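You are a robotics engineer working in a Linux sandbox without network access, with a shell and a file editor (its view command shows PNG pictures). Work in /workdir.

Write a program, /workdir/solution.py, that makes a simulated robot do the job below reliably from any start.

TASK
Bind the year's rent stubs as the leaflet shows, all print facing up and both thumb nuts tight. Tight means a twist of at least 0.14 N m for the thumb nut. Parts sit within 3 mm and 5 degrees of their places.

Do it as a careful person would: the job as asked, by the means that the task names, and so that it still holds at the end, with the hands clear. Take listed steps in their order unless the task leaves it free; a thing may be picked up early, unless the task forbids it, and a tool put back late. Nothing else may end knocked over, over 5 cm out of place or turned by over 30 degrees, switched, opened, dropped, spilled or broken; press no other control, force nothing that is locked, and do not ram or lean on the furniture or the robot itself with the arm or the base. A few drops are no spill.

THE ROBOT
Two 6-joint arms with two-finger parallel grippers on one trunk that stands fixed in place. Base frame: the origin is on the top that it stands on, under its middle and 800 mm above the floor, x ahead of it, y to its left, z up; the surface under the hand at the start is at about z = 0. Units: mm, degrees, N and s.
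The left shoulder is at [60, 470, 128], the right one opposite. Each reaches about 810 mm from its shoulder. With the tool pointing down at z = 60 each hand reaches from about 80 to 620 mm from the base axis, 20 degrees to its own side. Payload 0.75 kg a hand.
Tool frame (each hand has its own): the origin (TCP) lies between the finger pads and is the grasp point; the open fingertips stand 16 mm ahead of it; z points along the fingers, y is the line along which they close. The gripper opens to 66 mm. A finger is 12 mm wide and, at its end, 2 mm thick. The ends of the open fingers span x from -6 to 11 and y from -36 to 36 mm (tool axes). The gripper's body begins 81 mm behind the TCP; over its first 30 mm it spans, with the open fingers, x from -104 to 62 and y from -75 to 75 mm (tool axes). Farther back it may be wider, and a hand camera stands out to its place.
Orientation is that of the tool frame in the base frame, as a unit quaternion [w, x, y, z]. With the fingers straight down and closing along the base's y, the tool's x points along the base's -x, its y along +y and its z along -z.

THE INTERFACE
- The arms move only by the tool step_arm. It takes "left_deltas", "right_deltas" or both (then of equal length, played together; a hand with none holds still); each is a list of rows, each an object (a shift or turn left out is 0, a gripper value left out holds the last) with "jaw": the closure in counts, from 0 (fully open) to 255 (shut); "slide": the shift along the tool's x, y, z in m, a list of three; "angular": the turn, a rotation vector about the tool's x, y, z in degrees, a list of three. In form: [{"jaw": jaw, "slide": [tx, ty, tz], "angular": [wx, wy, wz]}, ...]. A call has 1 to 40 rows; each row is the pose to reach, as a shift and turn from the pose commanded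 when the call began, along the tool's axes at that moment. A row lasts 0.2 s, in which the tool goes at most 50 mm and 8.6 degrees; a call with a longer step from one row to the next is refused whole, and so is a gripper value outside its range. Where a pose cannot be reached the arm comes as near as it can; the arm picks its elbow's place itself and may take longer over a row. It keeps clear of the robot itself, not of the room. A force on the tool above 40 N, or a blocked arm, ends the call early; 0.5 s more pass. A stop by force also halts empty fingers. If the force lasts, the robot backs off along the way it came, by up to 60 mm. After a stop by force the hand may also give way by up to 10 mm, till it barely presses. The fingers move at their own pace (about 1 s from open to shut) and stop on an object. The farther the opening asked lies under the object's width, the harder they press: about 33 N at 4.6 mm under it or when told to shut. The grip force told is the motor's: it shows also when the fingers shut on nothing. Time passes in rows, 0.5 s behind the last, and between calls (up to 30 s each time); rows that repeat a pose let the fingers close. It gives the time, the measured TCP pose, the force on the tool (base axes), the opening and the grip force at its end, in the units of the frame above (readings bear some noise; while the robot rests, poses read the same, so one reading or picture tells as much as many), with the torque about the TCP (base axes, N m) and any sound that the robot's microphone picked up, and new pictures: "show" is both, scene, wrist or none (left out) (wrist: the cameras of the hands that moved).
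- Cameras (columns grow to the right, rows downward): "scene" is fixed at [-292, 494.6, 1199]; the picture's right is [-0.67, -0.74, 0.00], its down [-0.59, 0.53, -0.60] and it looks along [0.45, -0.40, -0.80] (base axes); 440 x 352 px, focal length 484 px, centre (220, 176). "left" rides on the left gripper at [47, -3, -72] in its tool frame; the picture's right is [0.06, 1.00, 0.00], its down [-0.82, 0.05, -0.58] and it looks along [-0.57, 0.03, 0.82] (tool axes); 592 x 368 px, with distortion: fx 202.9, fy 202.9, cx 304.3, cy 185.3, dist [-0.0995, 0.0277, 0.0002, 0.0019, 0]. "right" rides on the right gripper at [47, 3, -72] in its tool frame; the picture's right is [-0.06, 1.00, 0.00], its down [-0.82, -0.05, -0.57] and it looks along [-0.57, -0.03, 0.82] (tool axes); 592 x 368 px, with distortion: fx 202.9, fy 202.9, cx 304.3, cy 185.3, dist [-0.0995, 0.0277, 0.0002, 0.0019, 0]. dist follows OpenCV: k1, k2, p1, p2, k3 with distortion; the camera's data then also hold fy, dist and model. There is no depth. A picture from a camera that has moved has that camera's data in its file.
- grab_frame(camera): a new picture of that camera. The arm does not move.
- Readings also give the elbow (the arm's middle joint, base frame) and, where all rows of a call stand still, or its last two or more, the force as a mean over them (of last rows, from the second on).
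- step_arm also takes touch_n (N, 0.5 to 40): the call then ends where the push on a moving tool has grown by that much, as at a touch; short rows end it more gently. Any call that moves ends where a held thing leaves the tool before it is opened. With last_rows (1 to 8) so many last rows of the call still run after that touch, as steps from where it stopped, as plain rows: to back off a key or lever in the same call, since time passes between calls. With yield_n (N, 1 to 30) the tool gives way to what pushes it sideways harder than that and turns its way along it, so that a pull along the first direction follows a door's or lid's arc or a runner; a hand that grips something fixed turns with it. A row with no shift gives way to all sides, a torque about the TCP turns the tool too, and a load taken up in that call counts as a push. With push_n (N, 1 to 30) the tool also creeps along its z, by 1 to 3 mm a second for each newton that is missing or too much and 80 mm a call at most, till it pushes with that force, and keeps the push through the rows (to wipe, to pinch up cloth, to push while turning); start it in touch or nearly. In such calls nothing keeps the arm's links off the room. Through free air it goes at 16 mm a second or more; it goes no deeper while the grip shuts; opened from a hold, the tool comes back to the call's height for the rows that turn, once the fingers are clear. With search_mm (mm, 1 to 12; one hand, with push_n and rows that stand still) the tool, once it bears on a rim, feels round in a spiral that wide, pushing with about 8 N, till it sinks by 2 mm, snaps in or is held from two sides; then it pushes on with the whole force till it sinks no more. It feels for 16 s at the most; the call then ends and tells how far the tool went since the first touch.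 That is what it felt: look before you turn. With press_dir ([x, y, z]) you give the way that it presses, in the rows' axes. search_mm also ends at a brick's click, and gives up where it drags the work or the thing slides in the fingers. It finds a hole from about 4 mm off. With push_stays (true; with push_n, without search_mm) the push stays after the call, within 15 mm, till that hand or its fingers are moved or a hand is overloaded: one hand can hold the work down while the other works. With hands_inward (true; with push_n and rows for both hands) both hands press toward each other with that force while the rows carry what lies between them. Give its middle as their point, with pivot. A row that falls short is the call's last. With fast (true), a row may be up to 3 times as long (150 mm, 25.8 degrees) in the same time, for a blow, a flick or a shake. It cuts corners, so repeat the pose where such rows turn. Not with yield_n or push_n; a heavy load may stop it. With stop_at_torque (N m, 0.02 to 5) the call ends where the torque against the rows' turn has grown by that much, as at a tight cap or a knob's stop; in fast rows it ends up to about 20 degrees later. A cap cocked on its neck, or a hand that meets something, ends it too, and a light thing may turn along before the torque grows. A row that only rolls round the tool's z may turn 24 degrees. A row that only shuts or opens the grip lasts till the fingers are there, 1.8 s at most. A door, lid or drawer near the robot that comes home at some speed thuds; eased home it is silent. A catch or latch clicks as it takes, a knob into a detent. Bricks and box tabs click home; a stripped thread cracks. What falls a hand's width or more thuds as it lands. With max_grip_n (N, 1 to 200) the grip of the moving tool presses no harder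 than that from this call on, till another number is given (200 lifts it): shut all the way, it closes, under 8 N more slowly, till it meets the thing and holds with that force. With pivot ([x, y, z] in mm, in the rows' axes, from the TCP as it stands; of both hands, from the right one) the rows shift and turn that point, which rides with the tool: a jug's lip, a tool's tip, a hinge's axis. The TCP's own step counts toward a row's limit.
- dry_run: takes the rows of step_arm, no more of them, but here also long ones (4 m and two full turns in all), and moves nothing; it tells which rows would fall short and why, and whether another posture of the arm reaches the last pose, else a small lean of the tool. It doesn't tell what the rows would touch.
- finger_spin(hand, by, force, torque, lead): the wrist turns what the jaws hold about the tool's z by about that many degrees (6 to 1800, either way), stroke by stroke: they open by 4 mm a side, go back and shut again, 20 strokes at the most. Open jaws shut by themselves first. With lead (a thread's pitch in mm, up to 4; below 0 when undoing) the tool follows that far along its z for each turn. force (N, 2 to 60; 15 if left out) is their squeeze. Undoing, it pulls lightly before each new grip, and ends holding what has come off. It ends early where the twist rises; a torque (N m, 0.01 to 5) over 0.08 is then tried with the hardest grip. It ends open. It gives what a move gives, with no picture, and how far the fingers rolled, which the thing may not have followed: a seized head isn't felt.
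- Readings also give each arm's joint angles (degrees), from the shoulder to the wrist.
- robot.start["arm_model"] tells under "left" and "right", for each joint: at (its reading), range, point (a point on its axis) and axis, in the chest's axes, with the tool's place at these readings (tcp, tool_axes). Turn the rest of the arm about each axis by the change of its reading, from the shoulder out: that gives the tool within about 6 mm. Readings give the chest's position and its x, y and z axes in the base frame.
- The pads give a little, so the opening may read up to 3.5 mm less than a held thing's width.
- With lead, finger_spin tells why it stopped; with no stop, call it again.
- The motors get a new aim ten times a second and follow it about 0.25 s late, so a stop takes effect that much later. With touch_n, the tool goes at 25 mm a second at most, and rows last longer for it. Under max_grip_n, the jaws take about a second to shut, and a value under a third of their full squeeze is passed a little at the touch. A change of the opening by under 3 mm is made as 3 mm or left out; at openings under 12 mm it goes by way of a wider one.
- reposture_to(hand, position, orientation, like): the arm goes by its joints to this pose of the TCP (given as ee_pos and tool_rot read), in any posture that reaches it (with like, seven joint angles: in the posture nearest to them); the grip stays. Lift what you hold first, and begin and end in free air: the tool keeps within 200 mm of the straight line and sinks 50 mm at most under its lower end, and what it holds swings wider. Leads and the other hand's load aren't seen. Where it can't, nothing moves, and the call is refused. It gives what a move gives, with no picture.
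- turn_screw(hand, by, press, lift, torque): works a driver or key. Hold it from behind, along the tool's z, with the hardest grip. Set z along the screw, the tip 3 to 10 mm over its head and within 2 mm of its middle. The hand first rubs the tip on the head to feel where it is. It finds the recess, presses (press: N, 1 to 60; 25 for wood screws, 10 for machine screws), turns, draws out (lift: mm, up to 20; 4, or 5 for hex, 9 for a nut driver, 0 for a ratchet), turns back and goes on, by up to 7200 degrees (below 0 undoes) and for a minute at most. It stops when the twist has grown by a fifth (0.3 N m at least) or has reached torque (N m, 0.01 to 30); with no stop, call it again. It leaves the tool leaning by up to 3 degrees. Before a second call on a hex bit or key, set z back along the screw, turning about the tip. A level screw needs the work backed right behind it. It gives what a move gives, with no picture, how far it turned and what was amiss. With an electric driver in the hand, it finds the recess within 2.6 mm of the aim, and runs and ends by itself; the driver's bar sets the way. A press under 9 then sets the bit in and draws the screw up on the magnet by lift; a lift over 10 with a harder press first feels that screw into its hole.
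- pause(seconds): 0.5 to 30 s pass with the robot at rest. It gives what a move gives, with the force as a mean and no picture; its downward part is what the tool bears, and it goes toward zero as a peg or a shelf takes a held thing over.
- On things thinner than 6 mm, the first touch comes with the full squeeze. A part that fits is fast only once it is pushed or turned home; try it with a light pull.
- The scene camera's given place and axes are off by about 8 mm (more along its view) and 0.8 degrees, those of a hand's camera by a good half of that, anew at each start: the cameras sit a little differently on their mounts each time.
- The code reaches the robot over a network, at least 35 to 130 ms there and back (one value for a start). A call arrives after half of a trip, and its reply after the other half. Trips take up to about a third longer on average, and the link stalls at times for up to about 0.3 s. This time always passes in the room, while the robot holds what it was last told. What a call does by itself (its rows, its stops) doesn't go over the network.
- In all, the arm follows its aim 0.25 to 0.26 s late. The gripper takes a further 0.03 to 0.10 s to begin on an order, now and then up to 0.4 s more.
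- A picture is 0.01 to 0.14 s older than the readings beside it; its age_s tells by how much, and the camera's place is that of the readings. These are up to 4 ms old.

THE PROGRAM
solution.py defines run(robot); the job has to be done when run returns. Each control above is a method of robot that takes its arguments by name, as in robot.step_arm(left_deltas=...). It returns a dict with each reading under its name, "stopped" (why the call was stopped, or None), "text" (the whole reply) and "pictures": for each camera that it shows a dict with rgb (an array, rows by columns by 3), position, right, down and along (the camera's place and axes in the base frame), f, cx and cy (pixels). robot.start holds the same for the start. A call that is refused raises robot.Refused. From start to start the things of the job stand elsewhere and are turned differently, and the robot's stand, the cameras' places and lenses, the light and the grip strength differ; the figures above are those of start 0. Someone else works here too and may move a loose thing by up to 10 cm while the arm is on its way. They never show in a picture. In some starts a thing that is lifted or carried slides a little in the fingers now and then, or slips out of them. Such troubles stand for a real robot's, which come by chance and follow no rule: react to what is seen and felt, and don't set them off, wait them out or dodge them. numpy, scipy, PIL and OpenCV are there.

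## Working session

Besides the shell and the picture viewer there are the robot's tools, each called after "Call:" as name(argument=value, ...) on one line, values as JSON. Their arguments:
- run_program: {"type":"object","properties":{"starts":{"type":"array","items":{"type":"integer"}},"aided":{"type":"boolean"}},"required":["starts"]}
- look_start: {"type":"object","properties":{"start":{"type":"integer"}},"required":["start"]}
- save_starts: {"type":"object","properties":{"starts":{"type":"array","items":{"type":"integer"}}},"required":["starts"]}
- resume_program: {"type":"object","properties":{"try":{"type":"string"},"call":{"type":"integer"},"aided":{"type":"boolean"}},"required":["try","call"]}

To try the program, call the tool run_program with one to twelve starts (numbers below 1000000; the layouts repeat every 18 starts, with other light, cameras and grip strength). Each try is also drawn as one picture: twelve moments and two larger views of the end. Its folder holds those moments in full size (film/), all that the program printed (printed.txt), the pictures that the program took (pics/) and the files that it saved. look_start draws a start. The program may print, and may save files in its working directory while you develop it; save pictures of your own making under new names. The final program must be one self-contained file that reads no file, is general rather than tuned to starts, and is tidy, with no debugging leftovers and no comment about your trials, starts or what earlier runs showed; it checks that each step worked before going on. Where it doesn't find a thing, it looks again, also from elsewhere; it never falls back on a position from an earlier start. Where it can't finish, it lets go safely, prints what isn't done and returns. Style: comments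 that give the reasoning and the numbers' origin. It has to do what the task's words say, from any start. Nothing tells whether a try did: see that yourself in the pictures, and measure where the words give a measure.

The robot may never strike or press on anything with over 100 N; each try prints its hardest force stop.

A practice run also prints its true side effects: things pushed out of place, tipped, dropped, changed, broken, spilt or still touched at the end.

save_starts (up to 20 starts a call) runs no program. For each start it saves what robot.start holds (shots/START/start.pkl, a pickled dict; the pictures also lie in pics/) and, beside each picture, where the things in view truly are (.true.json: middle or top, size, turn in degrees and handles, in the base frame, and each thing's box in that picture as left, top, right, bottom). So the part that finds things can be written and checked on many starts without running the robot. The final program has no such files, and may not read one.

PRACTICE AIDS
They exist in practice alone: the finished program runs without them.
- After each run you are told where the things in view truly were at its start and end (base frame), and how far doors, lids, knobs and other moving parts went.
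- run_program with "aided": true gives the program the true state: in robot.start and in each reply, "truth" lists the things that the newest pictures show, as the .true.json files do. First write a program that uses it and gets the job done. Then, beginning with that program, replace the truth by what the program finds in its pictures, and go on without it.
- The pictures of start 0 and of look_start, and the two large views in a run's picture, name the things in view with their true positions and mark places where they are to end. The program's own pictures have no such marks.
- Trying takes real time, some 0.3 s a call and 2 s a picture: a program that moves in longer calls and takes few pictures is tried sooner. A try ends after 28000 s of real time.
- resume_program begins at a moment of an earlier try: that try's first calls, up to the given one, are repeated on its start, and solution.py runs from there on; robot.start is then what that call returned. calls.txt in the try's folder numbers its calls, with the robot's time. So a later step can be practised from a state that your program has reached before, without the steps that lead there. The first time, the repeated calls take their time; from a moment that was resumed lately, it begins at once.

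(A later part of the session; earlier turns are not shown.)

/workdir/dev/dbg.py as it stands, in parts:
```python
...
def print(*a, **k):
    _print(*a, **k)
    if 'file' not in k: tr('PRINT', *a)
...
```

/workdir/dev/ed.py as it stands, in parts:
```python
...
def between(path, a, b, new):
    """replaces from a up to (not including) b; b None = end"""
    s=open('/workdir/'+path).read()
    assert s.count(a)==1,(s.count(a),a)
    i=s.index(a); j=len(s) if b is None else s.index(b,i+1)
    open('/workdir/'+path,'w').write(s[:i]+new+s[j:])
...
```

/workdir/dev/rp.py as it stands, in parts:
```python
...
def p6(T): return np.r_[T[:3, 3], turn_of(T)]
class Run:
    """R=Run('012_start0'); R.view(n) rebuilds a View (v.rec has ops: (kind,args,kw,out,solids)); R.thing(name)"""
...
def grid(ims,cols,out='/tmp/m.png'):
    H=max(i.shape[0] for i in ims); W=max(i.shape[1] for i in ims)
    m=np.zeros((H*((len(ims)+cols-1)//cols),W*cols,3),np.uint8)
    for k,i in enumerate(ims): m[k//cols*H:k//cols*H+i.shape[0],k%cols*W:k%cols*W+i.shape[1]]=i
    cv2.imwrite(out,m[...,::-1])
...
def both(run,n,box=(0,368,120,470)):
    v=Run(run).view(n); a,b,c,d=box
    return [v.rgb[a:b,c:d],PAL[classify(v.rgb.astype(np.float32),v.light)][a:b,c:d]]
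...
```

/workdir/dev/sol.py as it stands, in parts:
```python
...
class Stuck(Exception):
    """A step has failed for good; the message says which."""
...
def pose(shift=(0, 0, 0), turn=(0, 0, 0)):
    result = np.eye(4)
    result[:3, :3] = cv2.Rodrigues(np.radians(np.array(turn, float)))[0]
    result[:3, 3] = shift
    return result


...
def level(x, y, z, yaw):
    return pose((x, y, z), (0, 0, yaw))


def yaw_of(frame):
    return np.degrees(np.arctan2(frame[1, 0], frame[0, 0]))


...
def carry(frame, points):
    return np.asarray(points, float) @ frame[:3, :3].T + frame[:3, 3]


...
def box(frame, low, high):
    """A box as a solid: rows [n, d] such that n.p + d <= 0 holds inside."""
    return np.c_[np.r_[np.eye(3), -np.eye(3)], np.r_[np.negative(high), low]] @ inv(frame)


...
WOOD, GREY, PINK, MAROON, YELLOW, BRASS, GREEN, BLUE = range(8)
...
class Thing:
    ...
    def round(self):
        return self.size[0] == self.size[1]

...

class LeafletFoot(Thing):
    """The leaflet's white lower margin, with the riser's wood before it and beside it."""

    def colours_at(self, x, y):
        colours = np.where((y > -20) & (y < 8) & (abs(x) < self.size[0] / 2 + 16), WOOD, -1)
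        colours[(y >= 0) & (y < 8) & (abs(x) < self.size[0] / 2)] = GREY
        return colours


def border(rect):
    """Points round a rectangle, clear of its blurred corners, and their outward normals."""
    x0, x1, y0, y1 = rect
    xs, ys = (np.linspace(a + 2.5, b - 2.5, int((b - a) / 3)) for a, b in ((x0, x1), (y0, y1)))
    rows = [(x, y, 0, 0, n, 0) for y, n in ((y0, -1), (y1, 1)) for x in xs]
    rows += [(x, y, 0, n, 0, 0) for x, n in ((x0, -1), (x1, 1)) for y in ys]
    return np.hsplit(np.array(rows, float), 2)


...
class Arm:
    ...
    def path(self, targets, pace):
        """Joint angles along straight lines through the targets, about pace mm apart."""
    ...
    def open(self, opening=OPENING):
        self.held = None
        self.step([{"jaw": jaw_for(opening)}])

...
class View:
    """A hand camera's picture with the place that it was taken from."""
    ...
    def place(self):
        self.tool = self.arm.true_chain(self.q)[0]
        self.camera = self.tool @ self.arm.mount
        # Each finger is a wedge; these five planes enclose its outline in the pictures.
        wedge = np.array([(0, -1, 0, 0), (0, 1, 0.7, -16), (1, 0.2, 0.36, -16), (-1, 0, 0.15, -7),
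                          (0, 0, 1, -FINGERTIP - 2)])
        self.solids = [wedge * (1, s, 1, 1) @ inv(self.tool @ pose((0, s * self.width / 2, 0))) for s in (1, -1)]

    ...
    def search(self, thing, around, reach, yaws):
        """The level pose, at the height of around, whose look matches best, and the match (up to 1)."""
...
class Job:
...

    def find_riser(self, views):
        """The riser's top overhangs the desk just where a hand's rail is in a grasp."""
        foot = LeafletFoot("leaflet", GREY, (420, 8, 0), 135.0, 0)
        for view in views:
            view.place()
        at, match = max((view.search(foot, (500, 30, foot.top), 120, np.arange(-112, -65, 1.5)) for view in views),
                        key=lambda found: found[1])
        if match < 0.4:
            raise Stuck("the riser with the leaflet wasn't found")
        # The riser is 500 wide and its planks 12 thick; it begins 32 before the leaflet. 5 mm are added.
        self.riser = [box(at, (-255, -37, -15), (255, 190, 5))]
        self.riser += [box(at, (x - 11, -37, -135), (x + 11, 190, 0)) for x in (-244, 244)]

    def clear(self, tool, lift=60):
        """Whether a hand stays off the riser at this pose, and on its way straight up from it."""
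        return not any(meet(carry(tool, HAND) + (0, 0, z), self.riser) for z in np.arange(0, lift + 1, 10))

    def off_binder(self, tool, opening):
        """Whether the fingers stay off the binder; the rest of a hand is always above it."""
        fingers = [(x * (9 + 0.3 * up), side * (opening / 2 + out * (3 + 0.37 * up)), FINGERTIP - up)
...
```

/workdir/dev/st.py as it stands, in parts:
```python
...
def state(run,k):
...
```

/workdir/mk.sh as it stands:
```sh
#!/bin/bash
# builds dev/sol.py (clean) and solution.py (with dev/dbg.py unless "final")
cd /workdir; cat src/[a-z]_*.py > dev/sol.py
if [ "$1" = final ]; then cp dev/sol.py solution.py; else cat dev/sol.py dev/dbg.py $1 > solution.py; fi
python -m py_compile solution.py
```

```bash
cd /workdir; ls dev; cat dev/dbg.py dev/x2.py dev/ed.py
```

```text
ba.py
ba_006_start0.pkl
ba_006_start16.pkl
crop.py
dbg.py
e1.py
e2.py
e3.py
e4.py
e5.py
e6.py
e7.py
ed.py
fit_006_start0.pkl
fit_006_start16.pkl
fitall.py
holes.py
kinfit.py
lag.py
lay.py
lib0.py
mont.py
play.py
plot.py
res.py
resume.py
rp.py
sol.py
st.py
sum.py
t.py
t.sh
tw.py
vis0.py
x1.py
x2.py


# ======================= development only =======================
import pickle, time, traceback, sys, os, glob
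np.set_printoptions(precision=2, suppress=True, linewidth=200)
cv2.setNumThreads(1)
LOG = []; VIEWS = []; STATES = {}; NOW = [0.0]; JOB = []
TR = open('trace.txt', 'w')
def tr(*a): print('%4d %6.1f' % (len(LOG) - 1, NOW[0]), *a, file=TR, flush=True)
def p6(T): return np.r_[T[:3, 3], turn_of(T)]
def _pack(rep):
    rep = dict(rep)
    rep['pictures'] = {k: dict(v, rgb=None) for k, v in (rep.get('pictures') or {}).items()}
    return rep
class Spy:
    def __init__(s, robot):
        NOW[0] = robot.start['time_s']; s.r = robot; s.start = robot.start; s.Refused = robot.Refused; LOG.append(('start', {}, _pack(robot.start)))
    def __getattr__(s, name):
        def f(**kw):
            rep = getattr(s.r, name)(**kw); LOG.append((name, kw, _pack(rep))); NOW[0] = rep.get('time_s', NOW[0])
            if name != 'grab_frame':
                extra = [l for l in rep['text'].split('\n') if l.strip() and not l.startswith(('left_', 'right_', 'chest', 'time')) and 'allow a turn' not in l and 'stops so far' not in l]
                if extra or rep['stopped']: tr('TEXT', name, ' | '.join(extra))
            return rep
        return f
def _wrap(cls, name, after, before=None):
    old = getattr(cls, name)
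    def new(self, *a, **k):
        if before: before(self, *a, **k)
        out = old(self, *a, **k); after(out, self, *a, **k); return out
    setattr(cls, name, new)
def _view(out, v, arm, shot):
    v.rec = dict(n=len(VIEWS), call=len(LOG) - 1, arm=arm.name, q=v.q, width=v.width, faults=arm.faults.copy(), ops=[], by=sys._getframe(3).f_code.co_name + '<' + sys._getframe(4).f_code.co_name,
                 held=arm.held and arm.held.name, grip=None if arm.grip is None else arm.grip.copy(), stack=len(JOB[0].stack), back=JOB[0].back.pose,
                 shot=dict(shot, rgb=None))
    os.makedirs('v', exist_ok=True); cv2.imwrite('v/%03d.png' % len(VIEWS), v.rgb[..., ::-1]); VIEWS.append(v.rec)
_wrap(View, '__init__', _view)
def _op(kind):
    def f(out, v, *a, **k):
        args = [x.name if isinstance(x, Thing) else x for x in a]
        v.rec['ops'].append((kind, args, k, out, v.solids[2:]))
        if sys._getframe(2).f_code.co_name in ('sight', 'spot') or kind == 'fit' and len(v.rec['ops']) == 2 and v.rec['ops'][0][0] == 'fit' and norm(gap(v.rec['ops'][0][3][0], out[0])) < .5: return
        if kind == 'search': tr('v%d search' % v.rec['n'], args[0], p6(out[0])[[0, 1, 5]], 'match %.2f' % out[1])
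        elif kind == 'fit': tr('v%d fit' % v.rec['n'], args[0], 'z %.1f' % out[0][2, 3], 'd', p6(inv(a[1]) @ out[0]), 'share %.2f' % out[1])
        else: tr('v%d' % v.rec['n'], kind, None if out is None else p6(inv(a[0]) @ out)[[0, 1, 5]], np.round([v.tip(t, a[1])[1] for t in carry(a[0], TIPS)], 2))
    return f
_wrap(Job, 'spot', lambda out, job, v, t: tr('SPOT', 'v%d' % v.rec['n'], t.name, out, t.pose[:3, 3], 'yaw %.0f' % yaw_of(t.pose), 'tilt', np.degrees(t.pose[2, :2]).round(), 'share %.2f' % max([o[3][1] for o in v.rec['ops'] if o[0] == 'fit'], default=0)))
for _n in ('search', 'fit', 'posts', 'bores'):
    if hasattr(View, _n): _wrap(View, _n, _op(_n))
def _move(out, arm, *t, **k):
    tr('   move', arm.name[0], t[-1][:3, 3].round(0), 'err', gap(t[-1], arm.tool), 'F', LOG[-1][2].get(arm.name + '_force'), 'w', arm.width, '' if out else 'STOPPED')
    LOG[-1][2]['dbg'] = dict(arm=arm.name, want=arm.joints_for(t[-1], arm.q), q=arm.q, aim=arm.aim, lead=arm.lead.copy())
_wrap(Arm, 'move', _move)
_wrap(Arm, 'shut', lambda out, arm, *f: tr('   shut', arm.width, LOG[-1][2][arm.name + '_finger_force']))
_wrap(Arm, 'roll', lambda out, arm, q, a: tr('   roll %.0f -> %.1f twist %.2f push %.1f w %.1f' % (a, arm.q[5], arm.twist, arm.push, arm.width), arm.tool[:3, 3], '' if out else 'STOPPED'))
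_wrap(Job, 'stroke', lambda out, job, arm, nut, tw: tr('STROKE', out, np.array(tw[-6:]), 'fric %.3f' % np.mean(arm.idle)))
def _stage(name):
    def before(job, *a, **k):
        tr('==', name, [getattr(x, 'name', x) for x in a if not isinstance(x, (np.ndarray, View))])
        if name in ('add', 'bring_back', 'run_down', 'tighten'):
            robots = [arm.robot for arm in job.arms]
            STATES[NOW[0]] = (name, len(LOG) - 1, pickle.dumps(([{k: v for k, v in arm.__dict__.items() if k not in ('robot', 'held', 'pair')} for arm in job.arms],
                [t.pose for t in [job.back] + job.parts], len(job.stack), {k: v for k, v in job.__dict__.items() if k not in ('arms', 'back', 'parts', 'stack', 'bar', 'nuts') and not callable(v)})))
    _wrap(Job, name, lambda *a, **k: None, before)
for _n in ('survey', 'bring_back', 'add', 'take', 'draw_out', 'thread', 'find', 'tighten', 'hold_down', 'push_along', 'shift', 'put_back', 'give_up'):
    if hasattr(Job, _n): _stage(_n)
_wrap(Job, '__init__', lambda out, job, r: None, lambda job, r: JOB.append(job))
_print = print
def print(*a, **k):
    _print(*a, **k)
    if 'file' not in k: tr('PRINT', *a)
def _restore(job, robot):
    """on resume: finds the earlier run by its robot time and loads the job's state"""
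    t = robot.start['time_s']
    for key, (name, call, blob, start) in RESUME.items():
        if abs(key[0] - t) < 3 and np.allclose(key[1], robot.start['left_ee_pos'] + robot.start['right_ee_pos'], atol=3): break
    else: raise SystemError('no state for %s' % t)
    arms, poses, n, rest = pickle.loads(blob)
    for arm, d in zip(job.arms, arms): arm.balance = np.ones(3); arm.__dict__.update(d); arm.read(robot.start)
    for th, p in zip([job.back] + job.parts, poses): th.pose = p
    job.stack = ([job.back] + job.parts)[:n]; job.__dict__.update(rest)
    job.survey = lambda: None
    if name != 'bring_back': job.bring_back = lambda: None
    if job.corrections: job.sight_in = lambda *a: None
    if name == 'fasten':
        for a in job.arms: a.aim_known = False; a.lead = LEAD.copy()
    add = job.add; job.add = lambda part: part in job.stack or add(part)
_run = run
def run(robot):
    spy = Spy(robot)
    if robot.start['time_s'] > 1:
        spy.start = min(RESUME.items(), key=lambda kv: abs(kv[0][0] - robot.start['time_s']))[1][3]; LOG[0] = ('start', {}, spy.start)
        _wrap(Job, '__init__', lambda out, job, r: _restore(job, robot))
    try:
        _run(spy)
    finally:
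        pickle.dump((LOG, VIEWS, STATES), open('log.pkl', 'wb')); print('cpu %.0f' % time.process_time())
# induced drops
import random
_RNG = random.Random(); _DUE = {}; _DONE = set()
_oldregard = Job.regard
def _regard(job, arm):
    if arm.held.name not in _DONE and arm.held.name not in _DUE: _DUE[arm.held.name] = _RNG.uniform(0.15, 1.0)
    return _oldregard(job, arm)
Job.regard = _regard
_oldstep = Arm.step
def _step(arm, rows, **o):
    if arm.held and arm.held.name in _DUE and len(rows) > 5:
        name = arm.held.name; k = max(1, int(_DUE.pop(name) * len(rows)) - 1); _DONE.add(name)
        rows = [dict(r) for r in (rows + [rows[-1]] * 2)[:k + 2]]; rows[k]['jaw'] = jaw_for(arm.held.size[1] + 6)
        tr('INDUCED left the tool', name, k)
        origin = arm._origin
        arm.call("step_arm", **{arm.name + "_deltas": rows})
        arm.aim, arm.aim_known = arm.aim_for(arm.q, 0), False
        raise Dropped
    return _oldstep(arm, rows, **o)
Arm.step = _step; Arm._origin = None
_oldadd = Job.add
def _add(job, part):
    t0 = len(LOG)
    try: _oldadd(job, part)
    except Stuck as e:
        print('FAILED', e); job.give_up(); part.pose = None; job.misses.clear()
Job.add = _add
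Job.tighten = lambda *a: None
def sub(path, old, new):
    s=open('/workdir/'+path).read()
    assert s.count(old)==1,(s.count(old),old[:60])
    open('/workdir/'+path,'w').write(s.replace(old,new))
def between(path, a, b, new):
    """replaces from a up to (not including) b; b None = end"""
    s=open('/workdir/'+path).read()
    assert s.count(a)==1,(s.count(a),a)
    i=s.index(a); j=len(s) if b is None else s.index(b,i+1)
    open('/workdir/'+path,'w').write(s[:i]+new+s[j:])
A,B,C,D,E='src/a_head.py','src/b_things.py','src/c_arm.py','src/d_vision.py','src/e_job.py'
```

```bash
cd /workdir && cat dev/rp.py dev/st.py dev/sum.py dev/t.sh dev/res.py; ls; ls runs 2>/dev/null | tail -30; df -h . | tail -1
```

```text
import sys,pickle,time; sys.path.insert(0,'/workdir/dev')
import numpy as np, cv2
import sol
from sol import *
np.set_printoptions(precision=2, suppress=True, linewidth=200)
def p6(T): return np.r_[T[:3, 3], turn_of(T)]
class Run:
    """R=Run('012_start0'); R.view(n) rebuilds a View (v.rec has ops: (kind,args,kw,out,solids)); R.thing(name)"""
    def __init__(s,run):
        s.name=run; s.dir=f'/workdir/runs/{run}'; s.L,s.V,s.S=pickle.load(open(s.dir+'/log.pkl','rb')); s.start=s.L[0][2]
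        s.job=Job(s)
    def thing(s,name):
        if name=='leaflet': return LeafletFoot("leaflet", GREY, (420, 8, 0), 135.0, 0)
        if 'nut' in name: return s.job.nuts[0]
        return [t for t in [s.job.back]+s.job.parts if t.name==name][0]
    def view(s,n,solids=False):
        r=s.V[n]; arm=[a for a in s.job.arms if a.name==r['arm']][0]
        arm.q,arm.width=r['q'],r['width']; arm.balance=np.ones(3); arm.faults=r['faults'] if r['faults'].any() else [x for x in s.V if x['arm']==r['arm']][-1]['faults']
        v=View(arm,dict(r['shot'],rgb=cv2.imread(s.dir+'/v/%03d.png'%n)[...,::-1])); v.rec=r
        if solids and r['ops']: v.solids+=r['ops'][-1][4]
        return v
def px(u,sc): return tuple(((np.array(u)+.5)*sc-.5).round().astype(int).tolist())
def overlay(view,items=None,sc=2,reach=2):
    im=cv2.resize(view.rgb,None,fx=sc,fy=sc,interpolation=cv2.INTER_CUBIC)
    for thing,frame in items:
        if thing is None:
            for u in view.pixels(carry(frame,TIPS)): cv2.drawMarker(im,px(u,sc),(0,255,0),cv2.MARKER_CROSS,5)
            continue
        pts,found,_=view.trace(thing,frame,reach)
        for u,f in zip(view.pixels(carry(frame,pts)),found):
            cv2.circle(im,px(u,sc),int(sc>1),(0,255,255),-1)
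            if np.isfinite(f[0]): cv2.circle(im,px(f,sc),int(sc>1),(255,0,0),-1)
    return im
def shown(R,n,sc=1):
    v=R.view(n); it=[]
    for kind,a,k,out,_ in v.rec['ops']:
        if kind=='posts': it.append((None,a[0] if out is None else out[0] if isinstance(out,tuple) else out))
        elif kind!='search' or len(v.rec['ops'])==1: it.append((R.thing(a[0]),out[0]))
    im=overlay(v,it,sc); cv2.putText(im,f"{R.name} v{n} {v.rec['by']}",(3,im.shape[0]-5),0,.4,(0,255,0)); return im
def grid(ims,cols,out='/tmp/m.png'):
    H=max(i.shape[0] for i in ims); W=max(i.shape[1] for i in ims)
    m=np.zeros((H*((len(ims)+cols-1)//cols),W*cols,3),np.uint8)
    for k,i in enumerate(ims): m[k//cols*H:k//cols*H+i.shape[0],k%cols*W:k%cols*W+i.shape[1]]=i
    cv2.imwrite(out,m[...,::-1])
PAL=np.array([(150,120,80),(255,255,255),(255,130,180),(110,0,30),(255,255,0),(255,130,0),(0,200,0),(0,80,255)],np.uint8)
if __name__=='__main__':   # rp.py run cols scale n n n
    R=Run(sys.argv[1]); grid([shown(R,int(n),float(sys.argv[3])) for n in sys.argv[4:]],int(sys.argv[2]))
def tipcrops(v,G,reach,sc=6,h=22):
    ims=[]
    for t in carry(G,TIPS):
        p,c=v.tip(t,reach); u=v.pixels(t); o=np.round(u).astype(int)-h
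        im=cv2.getRectSubPix(v.rgb,(2*h+1,2*h+1),tuple((o+h).astype(float))); im=cv2.resize(im,None,fx=sc,fy=sc,interpolation=cv2.INTER_CUBIC)
        cv2.drawMarker(im,px(u-o,sc),(0,255,255),cv2.MARKER_CROSS,5)
        a=np.radians(np.arange(0,360,15)); pts=np.concatenate([p+np.c_[r*np.cos(a),r*np.sin(a),0*a-d] for r,d in ((1.5,0),(2.5,1),(2.5,14))])
        cv2.polylines(im,[cv2.convexHull(np.array([px(q-o,sc) for q in v.pixels(pts)]))],True,(0,255,0),1)
        cv2.putText(im,'v%d %.2f'%(v.rec['n'],c),(2,12),0,.45,(255,255,0)); ims.append(im)
    return ims
def both(run,n,box=(0,368,120,470)):
    v=Run(run).view(n); a,b,c,d=box
    return [v.rgb[a:b,c:d],PAL[classify(v.rgb.astype(np.float32),v.light)][a:b,c:d]]
def at(run,c,over=False,box=(0,300,150,450),sc=1):
    R=Run(run); n=[n for n,x in enumerate(R.V) if x['call']>=c][0]; a,b,d,e=np.array(box)*sc
    im=(shown(R,n,sc) if over else cv2.resize(R.view(n).rgb,None,fx=sc,fy=sc))[a:b,d:e].copy(); cv2.putText(im,f'{run[4:]} v{n} c{R.V[n]["call"]}',(3,b-a-5),0,.45,(0,255,0)); return im
import sys; sys.path.insert(0,'/workdir/dev')
from rp import *
import __main__
def state(run,k):
    R=Run(run); job=R.job
    name,call,blob=list(R.S.values())[k]
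    class U(pickle.Unpickler):
        def find_class(s,m,n):
            return getattr(sol,n) if hasattr(sol,n) and not m.startswith('numpy') else super().find_class(m,n)
    import io
    arms,poses,n,rest=U(io.BytesIO(blob)).load()
    for arm,d in zip(job.arms,arms): arm.__dict__.update(d)
    for th,p in zip([job.back]+job.parts,poses): th.pose=p
    job.stack=([job.back]+job.parts)[:n]; job.__dict__.update(rest)
    return R,job
if __name__=='__main__':
  for run in ('028_start1','028_start2','028_start9','028_start14'):
    R,job=state(run,1)
    for t in job.parts[4:6]:
        arm=job.arms[int(t.side<0)]
        print(run,t.name,p6(t.pose), 'normal',len(job.grasps(arm,t)), 'riser d', (job.riser[0]@np.r_[t.pose[:3,3],1])[1])
        for lean in (30,35,40,45,50,55,60,65):
            depth = TIP_HEIGHT - t.top + 3 * abs(np.sin(np.radians(lean)))
            gs = [t.pose @ level(0, 0, depth, yaw + 90 - 90 * arm.side) @ DOWN @ pose(turn=(0, lean, 0)) @ pose((0, 0, -FINGERTIP)) for yaw in (0, 180)]
            print('  ',lean,[(('in' if arm.side*g[1,2]>0 else 'out'),round(arm.room(g)),job.clear(g,10),job.clear(g,0)) for g in gs])
import sys,re,glob
for f in sorted(glob.glob('/workdir/runs/%s*/trace.txt'%sys.argv[1])):
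    out=[]
    for l in open(f):
        n=l.split()[0]
        if '== add' in l: w=re.findall(r"'(.*)'",l)[0].split(); out.append('\n ' * 0+' |'+w[0][:2]+w[-1][:2]+'@'+n)
        elif 'SUNK' in l:
            s=float(l.split()[-1]); out.append('x' if s<.7 else '.' if s<=4 else '+')
        elif 'left the tool' in l: out.append(' DROP@'+n)
        elif 'TEXT' in l and 'thud' not in l: out.append(' T@'+n)
        elif 'INPLACE' in l and float(l.split()[-1])<.88: out.append(' ip'+l.split()[-1])
        elif 'STROKE' in l: out.append('S' if 'True' in l else 's')
        elif '==' in l and not re.search('== (take|thread|survey|hold_down)',l): out.append(' '+l.split()[3][:5]+('@'+n if 'tigh' in l else ''))
        elif 'PRINT' in l and 'cpu' not in l: out.append(' >>'+l[18:60].strip())
    print(f.split('/')[3],re.sub(r'(.{4,}?)\1{2,}',lambda m:'(%s)*%d'%(m.group(1),len(m.group(0))//len(m.group(1))),''.join(out)))
#!/bin/bash
# t.sh RUN from to [grep -v pattern]: trace lines, compact
awk -v a=$2 -v b=$3 '$1>=a && $1<=b {$2=""; print}' /workdir/runs/$1/trace.txt | grep -Ev "${4:-ZZZ}" | sed -E 's/([0-9]\.[0-9])[0-9]+([] ])/\1\2/g; s/\. / /g; s/\[ /[/g; s/ \]/]/g; s/\.\]/]/g' | cut -c1-150
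# res.py RUN[:stagecount] ... -> dev/resume.py with the states; prints the call numbers
import sys,pickle,base64,zlib; sys.path.insert(0,'/workdir/dev')
out={}
for a in sys.argv[1:]:
    run,k=a.split(':'); L,V,S=pickle.load(open(f'/workdir/runs/{run}/log.pkl','rb'))
    t,(name,call,blob)=list(S.items())[int(k)]; rep=L[call][2]
    out[(t,tuple(rep['left_ee_pos']+rep['right_ee_pos']))]=(name,call,blob,L[0][2]); print(run,name,'call',call,'t',t)
open('/workdir/dev/resume.py','w').write('import base64,zlib\nRESUME=pickle.loads(zlib.decompress(base64.b64decode(%r)))\n'%base64.b64encode(zlib.compress(pickle.dumps(out))))
__pycache__
dev
mk.sh
pics
runs
shots
solution.py
src
start0
021_start0
022_start0
023_start0
024_start0
025_start0
026_start0
027_start1
027_start13
027_start14
027_start2
027_start4
027_start9
028_start1
028_start13
028_start14
028_start2
028_start4
028_start9
029_start4
030_start4
031_start1
031_start2
031_start3
031_start5
031_start6
031_start9
032_start10
032_start11
032_start7
032_start8
/dev/vda        252G  4.5G   77G   6% /
```

```bash
cd /workdir && ./mk.sh && ls runs/031_start1 runs/031_start1/film | head -40; ls runs/032_start8 | head; ls shots | head -30
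```

```text
runs/031_start1:
calls.txt
film
film.png
log.pkl
pics
printed.txt
solution.py
trace.txt
v

runs/031_start1/film:
00_0s.png
01_41s.png
02_66s.png
03_128s.png
04_184s.png
05_258s.png
06_321s.png
07_441s.png
08_609s.png
09_792s.png
10_880s.png
11_979s.png
calls.txt
film
film.png
log.pkl
pics
printed.txt
solution.py
trace.txt
v
0
1
10
11
12
13
14
15
16
17
2
3
4
5
6
7
8
9
```

View /workdir/start0/pics/000_scene.png

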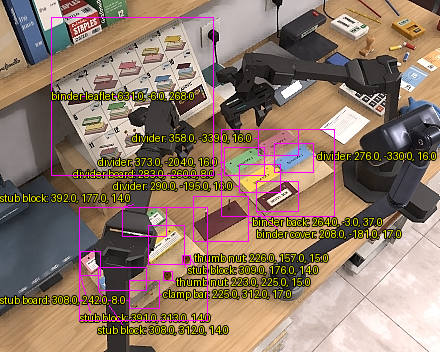

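```bash
cd /workdir && ls shots/0 shots/0/pics && python - <<'E'
import cv2,json,glob,numpy as np
ims=[]
for s in range(18):
    f=glob.glob(f'shots/{s}/pics/*scene.png')[0]; im=cv2.imread(f)
    t=json.load(open(f.replace('.png','.true.json')))
    t=t if isinstance(t,list) else t.get('things',t)
    l=[x for x in t if 'leaflet' in json.dumps(x)][0]
    if s==0: print(l)
    b=[v for k,v in l.items() if 'box' in k][0]
    c=im[max(0,int(b[1])):int(b[3]),max(0,int(b[0])):int(b[2])]
    ims.append(cv2.resize(c,(300,280),interpolation=cv2.INTER_CUBIC))
cv2.imwrite('/tmp/m.png',np.vstack([np.hstack(ims[i*6:i*6+6]) for i in range(3)]))
E
```

```text
shots/0:
pics
start.pkl

shots/0/pics:
000_left.json
000_left.png
000_left.true.json
000_right.json
000_right.png
000_right.true.json
000_scene.json
000_scene.png
000_scene.true.json
{'name': 'binder leaflet', 'centre': [631.0, -6.0, 268.0], 'size': [420.0, 193.0, 265.0], 'yaw': -89.0, 'tilt': 0, 'foot_top_z': [135.0, 400.0], 'box': [51, 17, 213, 175]}Traceback (most recent call last):
  File "<stdin>", line 7, in <module>
IndexError: list index out of range
```

View /tmp/m.png

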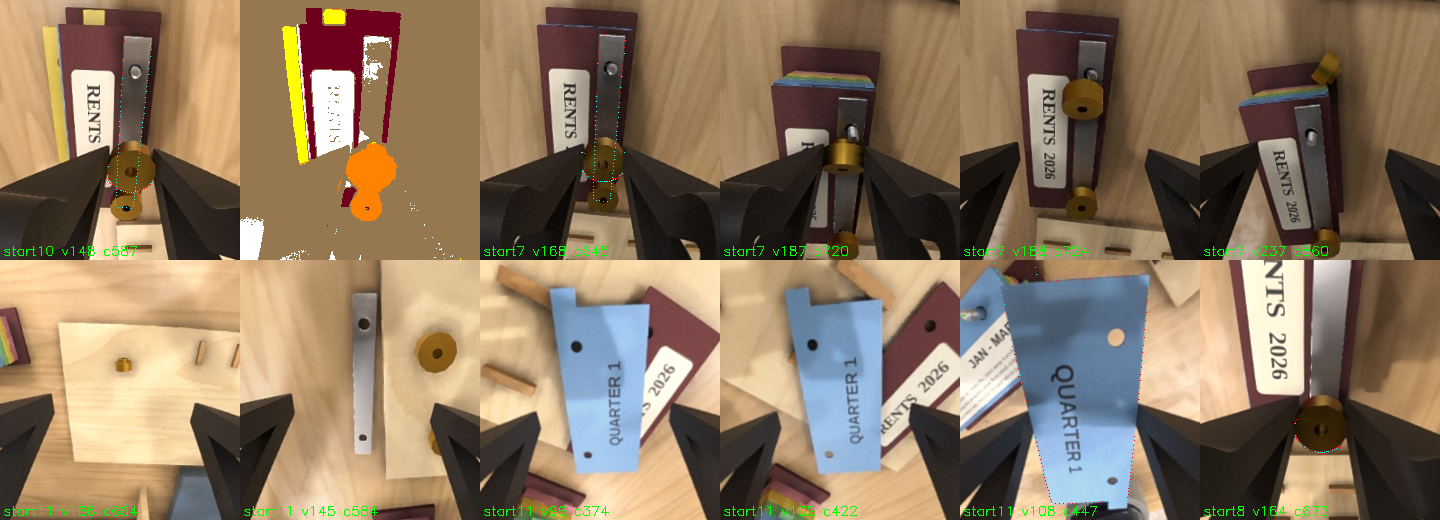

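```bash
cd /workdir && python - <<'E'
import cv2,json,glob,numpy as np
ims=[]
for r in ['026_start0','031_start1','031_start2','031_start3','028_start4','031_start5','031_start6','032_start7','032_start8','031_start9','032_start10','032_start11','028_start13','028_start14','018_start0']:
    im=cv2.imread(f'runs/{r}/v/002.png')
    if im is None: continue
    im=im[20:260,150:510].copy(); cv2.putText(im,r,(3,235),0,.5,(0,255,0)); ims.append(im)
ims=ims[1:]
while len(ims)%5: ims.append(ims[0]*0)
cv2.imwrite('/tmp/m.png',np.vstack([np.hstack(ims[i*5:i*5+5]) for i in range(len(ims)//5)]))
E
```

```text
[ WARN:0@0.010] global loadsave.cpp:275 findDecoder imread_('runs/026_start0/v/002.png'): can't open/read file: check file path/integrity
```

View /tmp/m.png

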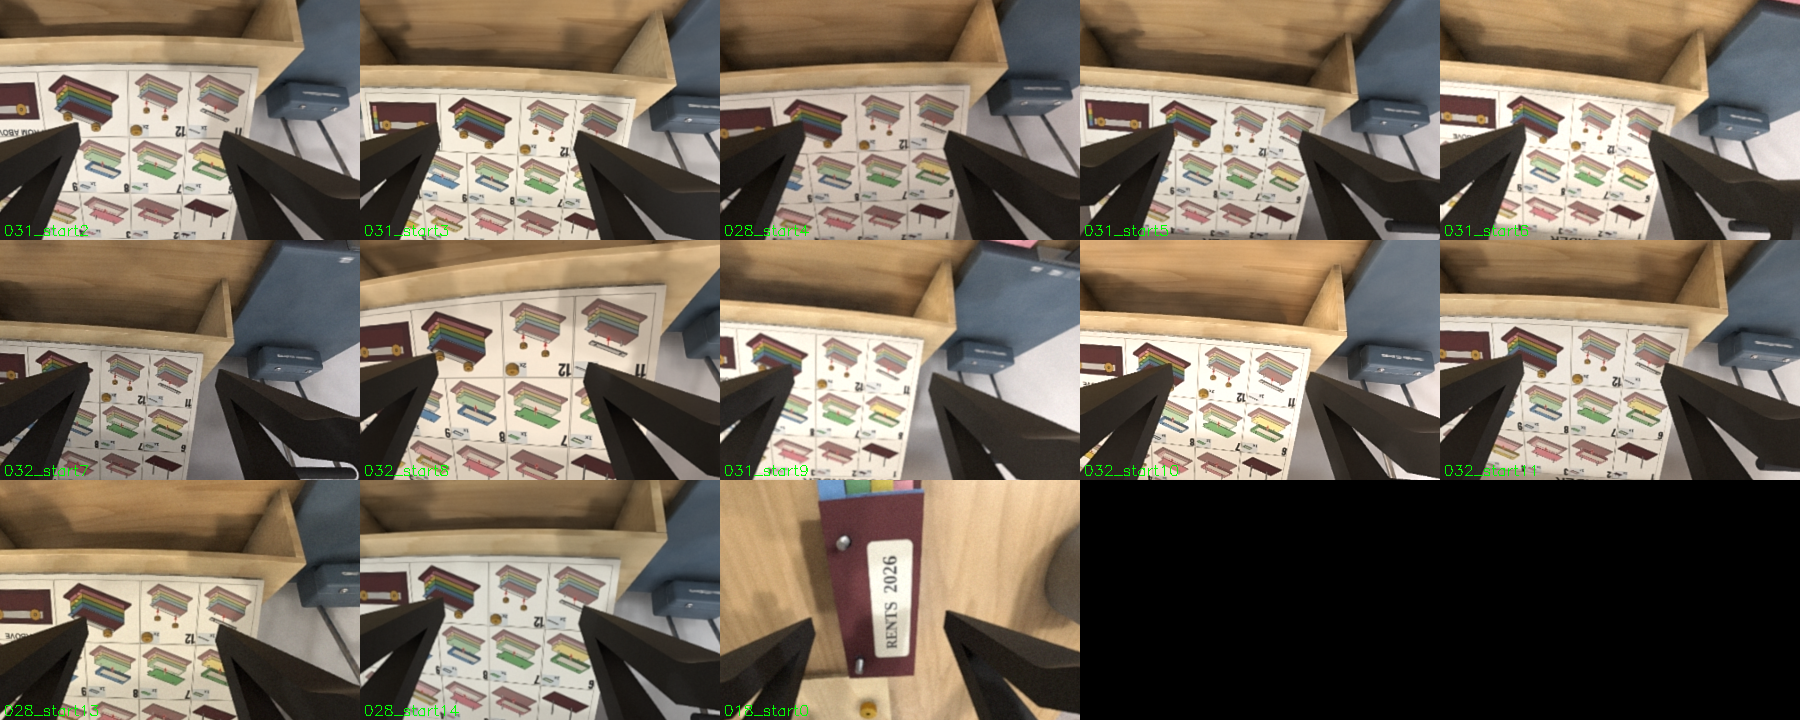

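```bash
cd /workdir && python - <<'E'
import sys; sys.path.insert(0,'dev')
from ed import *
between(B,'class LeafletFoot','def border','''class LeafletFoot(Thing):
    """The leaflet's white lower margin, with the riser's wood before and beside it; given a side, only that end."""

    def colours_at(self, x, y):
        beyond = (-self.side * x if self.side else abs(x)) - self.size[0] / 2
        colours = np.where((y > -20) & (y < 8) & (beyond < 16), WOOD, -1)
        colours[(y >= 0) & (y < 8) & (beyond < 0)] = GREY
        return colours


''')
between(E,'    def find_riser','    def clear(','''    def find_riser(self, views):
        """The riser's top overhangs the desk just where a hand's rail is in a grasp."""
        foot = LeafletFoot("leaflet", GREY, (428, 8, 0), 135.0, 0)
        for view in views:
            view.place()
        whole, match = max((view.search(foot, (500, 30, foot.top), 120, np.arange(-112, -65, 1.5)) for view in views),
                           key=lambda found: found[1])
        if match < 0.4:
            raise Stuck("the riser with the leaflet wasn't found")
        for view in views:      # each arm sees the end that it has to keep clear of
            side = view.arm.side
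            end, match = view.search(replace(foot, size=(40, 8, 0), side=side), carry(whole, (-194 * side, 0, 0)), 40,
                                     [yaw_of(whole)])
            at = end @ pose((194 * side, 0, 0)) if match > 0.4 else whole
            # The riser is 500 wide and its planks 12 thick; it begins 32 before the leaflet. 5 mm are added.
            self.riser += [box(at @ pose((-128 * side, 0, 0)), (-128, -37, -15), (128, 190, 5)),
                           box(at @ pose((-244 * side, 0, 0)), (-11, -37, -135), (11, 190, 0))]

''')
E
./mk.sh && python - <<'E'
import sys,json,glob; sys.path.insert(0,'dev')
from st import *
for run in ['031_start1','031_start2','031_start3','028_start4','031_start5','031_start6','032_start7','032_start8','031_start9','032_start10','032_start11','028_start13','028_start14','028_start1','028_start2','028_start9']:
    R,job=state(run,1); s=run.split('start')[1]
    T=None
    for f in glob.glob(f'shots/{s}/pics/*.true.json'):
        t=json.load(open(f)); t=t if isinstance(t,list) else t.get('things',t)
        for x in t:
            if 'leaflet' in x['name']: T=level(*x['centre'][:2],135,x['yaw'])@pose((0,-x['size'][1]/2,0))
    F=[a.faults.copy() for a in job.arms]
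    vs=[]
    for n,a,f in zip((2,12),job.arms,F):
        R.V[n]['faults']=f; vs.append(R.view(n))
    out=[]
    old=View.search
    def srch(v,*a):
        o=old(v,*a); out.append(o); return o
    View.search=srch; job.riser=[]; job.find_riser(vs); View.search=old
    if T is None: print(run,'no truth',[round(o[1],2) for o in out], p6(inv(out[2][0])@out[3][0])); continue
    w=max(out[:2],key=lambda o:o[1])
    print(run,'whole',p6(inv(T)@w[0])[[0,1,5]],round(w[1],2),'L',p6(inv(T)@out[2][0]@pose((194,0,0)))[:2],round(out[2][1],2),'R',p6(inv(T)@out[3][0]@pose((-194,0,0)))[:2],round(out[3][1],2))
E
```

```text
031_start1 whole [-2.  10.5 -1. ] 0.9 L [-6.  10.5] 0.94 R [-2.  14.5] 0.92
031_start2 whole [-7.82 15.72 -0.  ] 0.94 L [-3.76 17.58] 0.97 R [-7.82 15.72] 0.98
031_start3 whole [-4.77  7.58  0.  ] 0.93 L [-2.6  9.4] 0.95 R [-4.94  5.58] 0.98
028_start4 whole [1.28 6.31 2.  ] 0.92 L [-6.71  6.73] 0.99 R [-12.91   3.05] 0.98
031_start5 whole [-3.27 18.34 -0.5 ] 0.93 L [28.78 17.46] 0.94 R [-3.2  16.34] 0.99
031_start6 whole [ 2.19 42.03  0.  ] 0.93 L [ 6.08 48.1 ] 0.95 R [-1.78 39.96] 0.95
032_start7 no truth [0.94, 0.93, 0.96, 0.97] [385.91   1.91   0.     0.     0.     0.  ]
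032_start8 whole [ 6.81 46.67  1.  ] 0.93 L [-3.36 47.5 ] 0.95 R [ 1.86 43.93] 0.95
031_start9 whole [-3.91  9.01 -0.  ] 0.93 L [-6.04 10.87] 0.95 R [-6.04 10.87] 0.95
032_start10 whole [ 8.28 44.03  0.  ] 0.93 L [ 0.31 44.72] 0.98 R [ 2.13 42.56] 0.96
032_start11 whole [0.28 6.36 0.5 ] 0.94 L [4.38 8.15] 0.93 R [ 2.49 10.25] 0.95
028_start13 whole [-12.48  11.7   -0.5 ] 0.91 L [ 1.59 15.46] 0.94 R [-2.45 13.53] 0.98
028_start14 whole [-0.8  11.35 -0.5 ] 0.92 L [2.79 8.68] 0.97 R [ 1.52 12.97] 0.97
028_start1 whole [-4.  16.5 -1. ] 0.89 L [-4.  12.5] 0.93 R [-4.  16.5] 0.93
028_start2 whole [-7.96 11.73 -0.  ] 0.95 L [-1.97 11.52] 0.98 R [-5.96 11.66] 0.95
028_start9 whole [-5.76  6.88 -0.  ] 0.93 L [-3.91  9.01] 0.96 R [-5.9   8.87] 0.94
```

```bash
cd /workdir && python - <<'E'
import sys,json,glob; sys.path.insert(0,'dev')
from st import *
for s in (5,6,8,10):
    for f in glob.glob(f'shots/{s}/pics/*.true.json'):
        t=json.load(open(f)); t=t if isinstance(t,list) else t.get('things',t)
        for x in t:
            if 'leaflet' in x['name']: print(s,x)
R=Run('031_start5')
v=R.view(2)
a,b=both('031_start5',2,(60,200,340,480))
grid([cv2.resize(x,None,fx=4,fy=4,interpolation=cv2.INTER_NEAREST) for x in (a,b)],2)
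E
```

```text
5 {'name': 'binder leaflet', 'centre': [626.0, 46.0, 268.0], 'size': [420.0, 193.0, 265.0], 'yaw': -92.0, 'tilt': 0, 'foot_top_z': [135.0, 400.0], 'box': [244, 23, 378, 171]}
5 {'name': 'binder leaflet', 'centre': [626.0, 46.0, 268.0], 'size': [420.0, 193.0, 265.0], 'yaw': -92.0, 'tilt': 0, 'foot_top_z': [135.0, 400.0], 'box': [255, 255, 554, 382]}
5 {'name': 'binder leaflet', 'centre': [626.0, 46.0, 268.0], 'size': [420.0, 193.0, 265.0], 'yaw': -92.0, 'tilt': 0, 'foot_top_z': [135.0, 400.0], 'box': [122, 257, 364, 378]}
6 {'name': 'binder leaflet', 'centre': [623.0, 36.0, 268.0], 'size': [420.0, 193.0, 265.0], 'yaw': -91.0, 'tilt': 0, 'foot_top_z': [135.0, 400.0], 'box': [216, 64, 333, 178]}
6 {'name': 'leaflet riser', 'centre': [604.0, 37.0, 68.0], 'size': [500.0, 220.0, 135.0], 'yaw': -91.0, 'tilt': 0, 'foot_top_z': [0.0, 135.0], 'box': [204, 129, 337, 217]}
6 {'name': 'binder leaflet', 'centre': [623.0, 36.0, 268.0], 'size': [420.0, 193.0, 265.0], 'yaw': -91.0, 'tilt': 0, 'foot_top_z': [135.0, 400.0], 'box': [234, 258, 591, 387]}
6 {'name': 'leaflet riser', 'centre': [604.0, 37.0, 68.0], 'size': [500.0, 220.0, 135.0], 'yaw': -91.0, 'tilt': 0, 'foot_top_z': [0.0, 135.0], 'box': [213, 177, 561, 302]}
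6 {'name': 'binder leaflet', 'centre': [623.0, 36.0, 268.0], 'size': [420.0, 193.0, 265.0], 'yaw': -91.0, 'tilt': 0, 'foot_top_z': [135.0, 400.0], 'box': [98, 206, 249, 370]}
6 {'name': 'leaflet riser', 'centre': [604.0, 37.0, 68.0], 'size': [500.0, 220.0, 135.0], 'yaw': -91.0, 'tilt': 0, 'foot_top_z': [0.0, 135.0], 'box': [-6, 139, 282, 293]}
8 {'name': 'binder leaflet', 'centre': [547.0, 85.0, 268.0], 'size': [420.0, 193.0, 265.0], 'yaw': -74.0, 'tilt': 0, 'foot_top_z': [135.0, 400.0], 'box': [48, 0, 246, 172]}
8 {'name': 'leaflet riser', 'centre': [529.0, 80.0, 68.0], 'size': [500.0, 220.0, 135.0], 'yaw': -74.0, 'tilt': 0, 'foot_top_z': [0.0, 135.0], 'box': [60, 84, 264, 223]}
8 {'name': 'binder leaflet', 'centre': [547.0, 85.0, 268.0], 'size': [420.0, 193.0, 265.0], 'yaw': -74.0, 'tilt': 0, 'foot_top_z': [135.0, 400.0], 'box': [319, 237, 520, 379]}
8 {'name': 'leaflet riser', 'centre': [529.0, 80.0, 68.0], 'size': [500.0, 220.0, 135.0], 'yaw': -74.0, 'tilt': 0, 'foot_top_z': [0.0, 135.0], 'box': [284, 106, 625, 318]}
8 {'name': 'binder leaflet', 'centre': [547.0, 85.0, 268.0], 'size': [420.0, 193.0, 265.0], 'yaw': -74.0, 'tilt': 0, 'foot_top_z': [135.0, 400.0], 'box': [25, 198, 458, 385]}
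8 {'name': 'leaflet riser', 'centre': [529.0, 80.0, 68.0], 'size': [500.0, 220.0, 135.0], 'yaw': -74.0, 'tilt': 0, 'foot_top_z': [0.0, 135.0], 'box': [50, 118, 481, 261]}
10 {'name': 'binder leaflet', 'centre': [616.0, 19.0, 268.0], 'size': [420.0, 193.0, 265.0], 'yaw': -85.0, 'tilt': 0, 'foot_top_z': [135.0, 400.0], 'box': [15, 11, 175, 193]}
10 {'name': 'leaflet riser', 'centre': [597.0, 18.0, 68.0], 'size': [500.0, 220.0, 135.0], 'yaw': -85.0, 'tilt': 0, 'foot_top_z': [0.0, 135.0], 'box': [17, 78, 194, 236]}
10 {'name': 'binder leaflet', 'centre': [616.0, 19.0, 268.0], 'size': [420.0, 193.0, 265.0], 'yaw': -85.0, 'tilt': 0, 'foot_top_z': [135.0, 400.0], 'box': [308, 239, 501, 379]}
10 {'name': 'leaflet riser', 'centre': [597.0, 18.0, 68.0], 'size': [500.0, 220.0, 135.0], 'yaw': -85.0, 'tilt': 0, 'foot_top_z': [0.0, 135.0], 'box': [285, 179, 516, 301]}
10 {'name': 'binder leaflet', 'centre': [616.0, 19.0, 268.0], 'size': [420.0, 193.0, 265.0], 'yaw': -85.0, 'tilt': 0, 'foot_top_z': [135.0, 400.0], 'box': [79, 248, 437, 377]}
10 {'name': 'leaflet riser', 'centre': [597.0, 18.0, 68.0], 'size': [500.0, 220.0, 135.0], 'yaw': -85.0, 'tilt': 0, 'foot_top_z': [0.0, 135.0], 'box': [80, 206, 450, 267]}
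```

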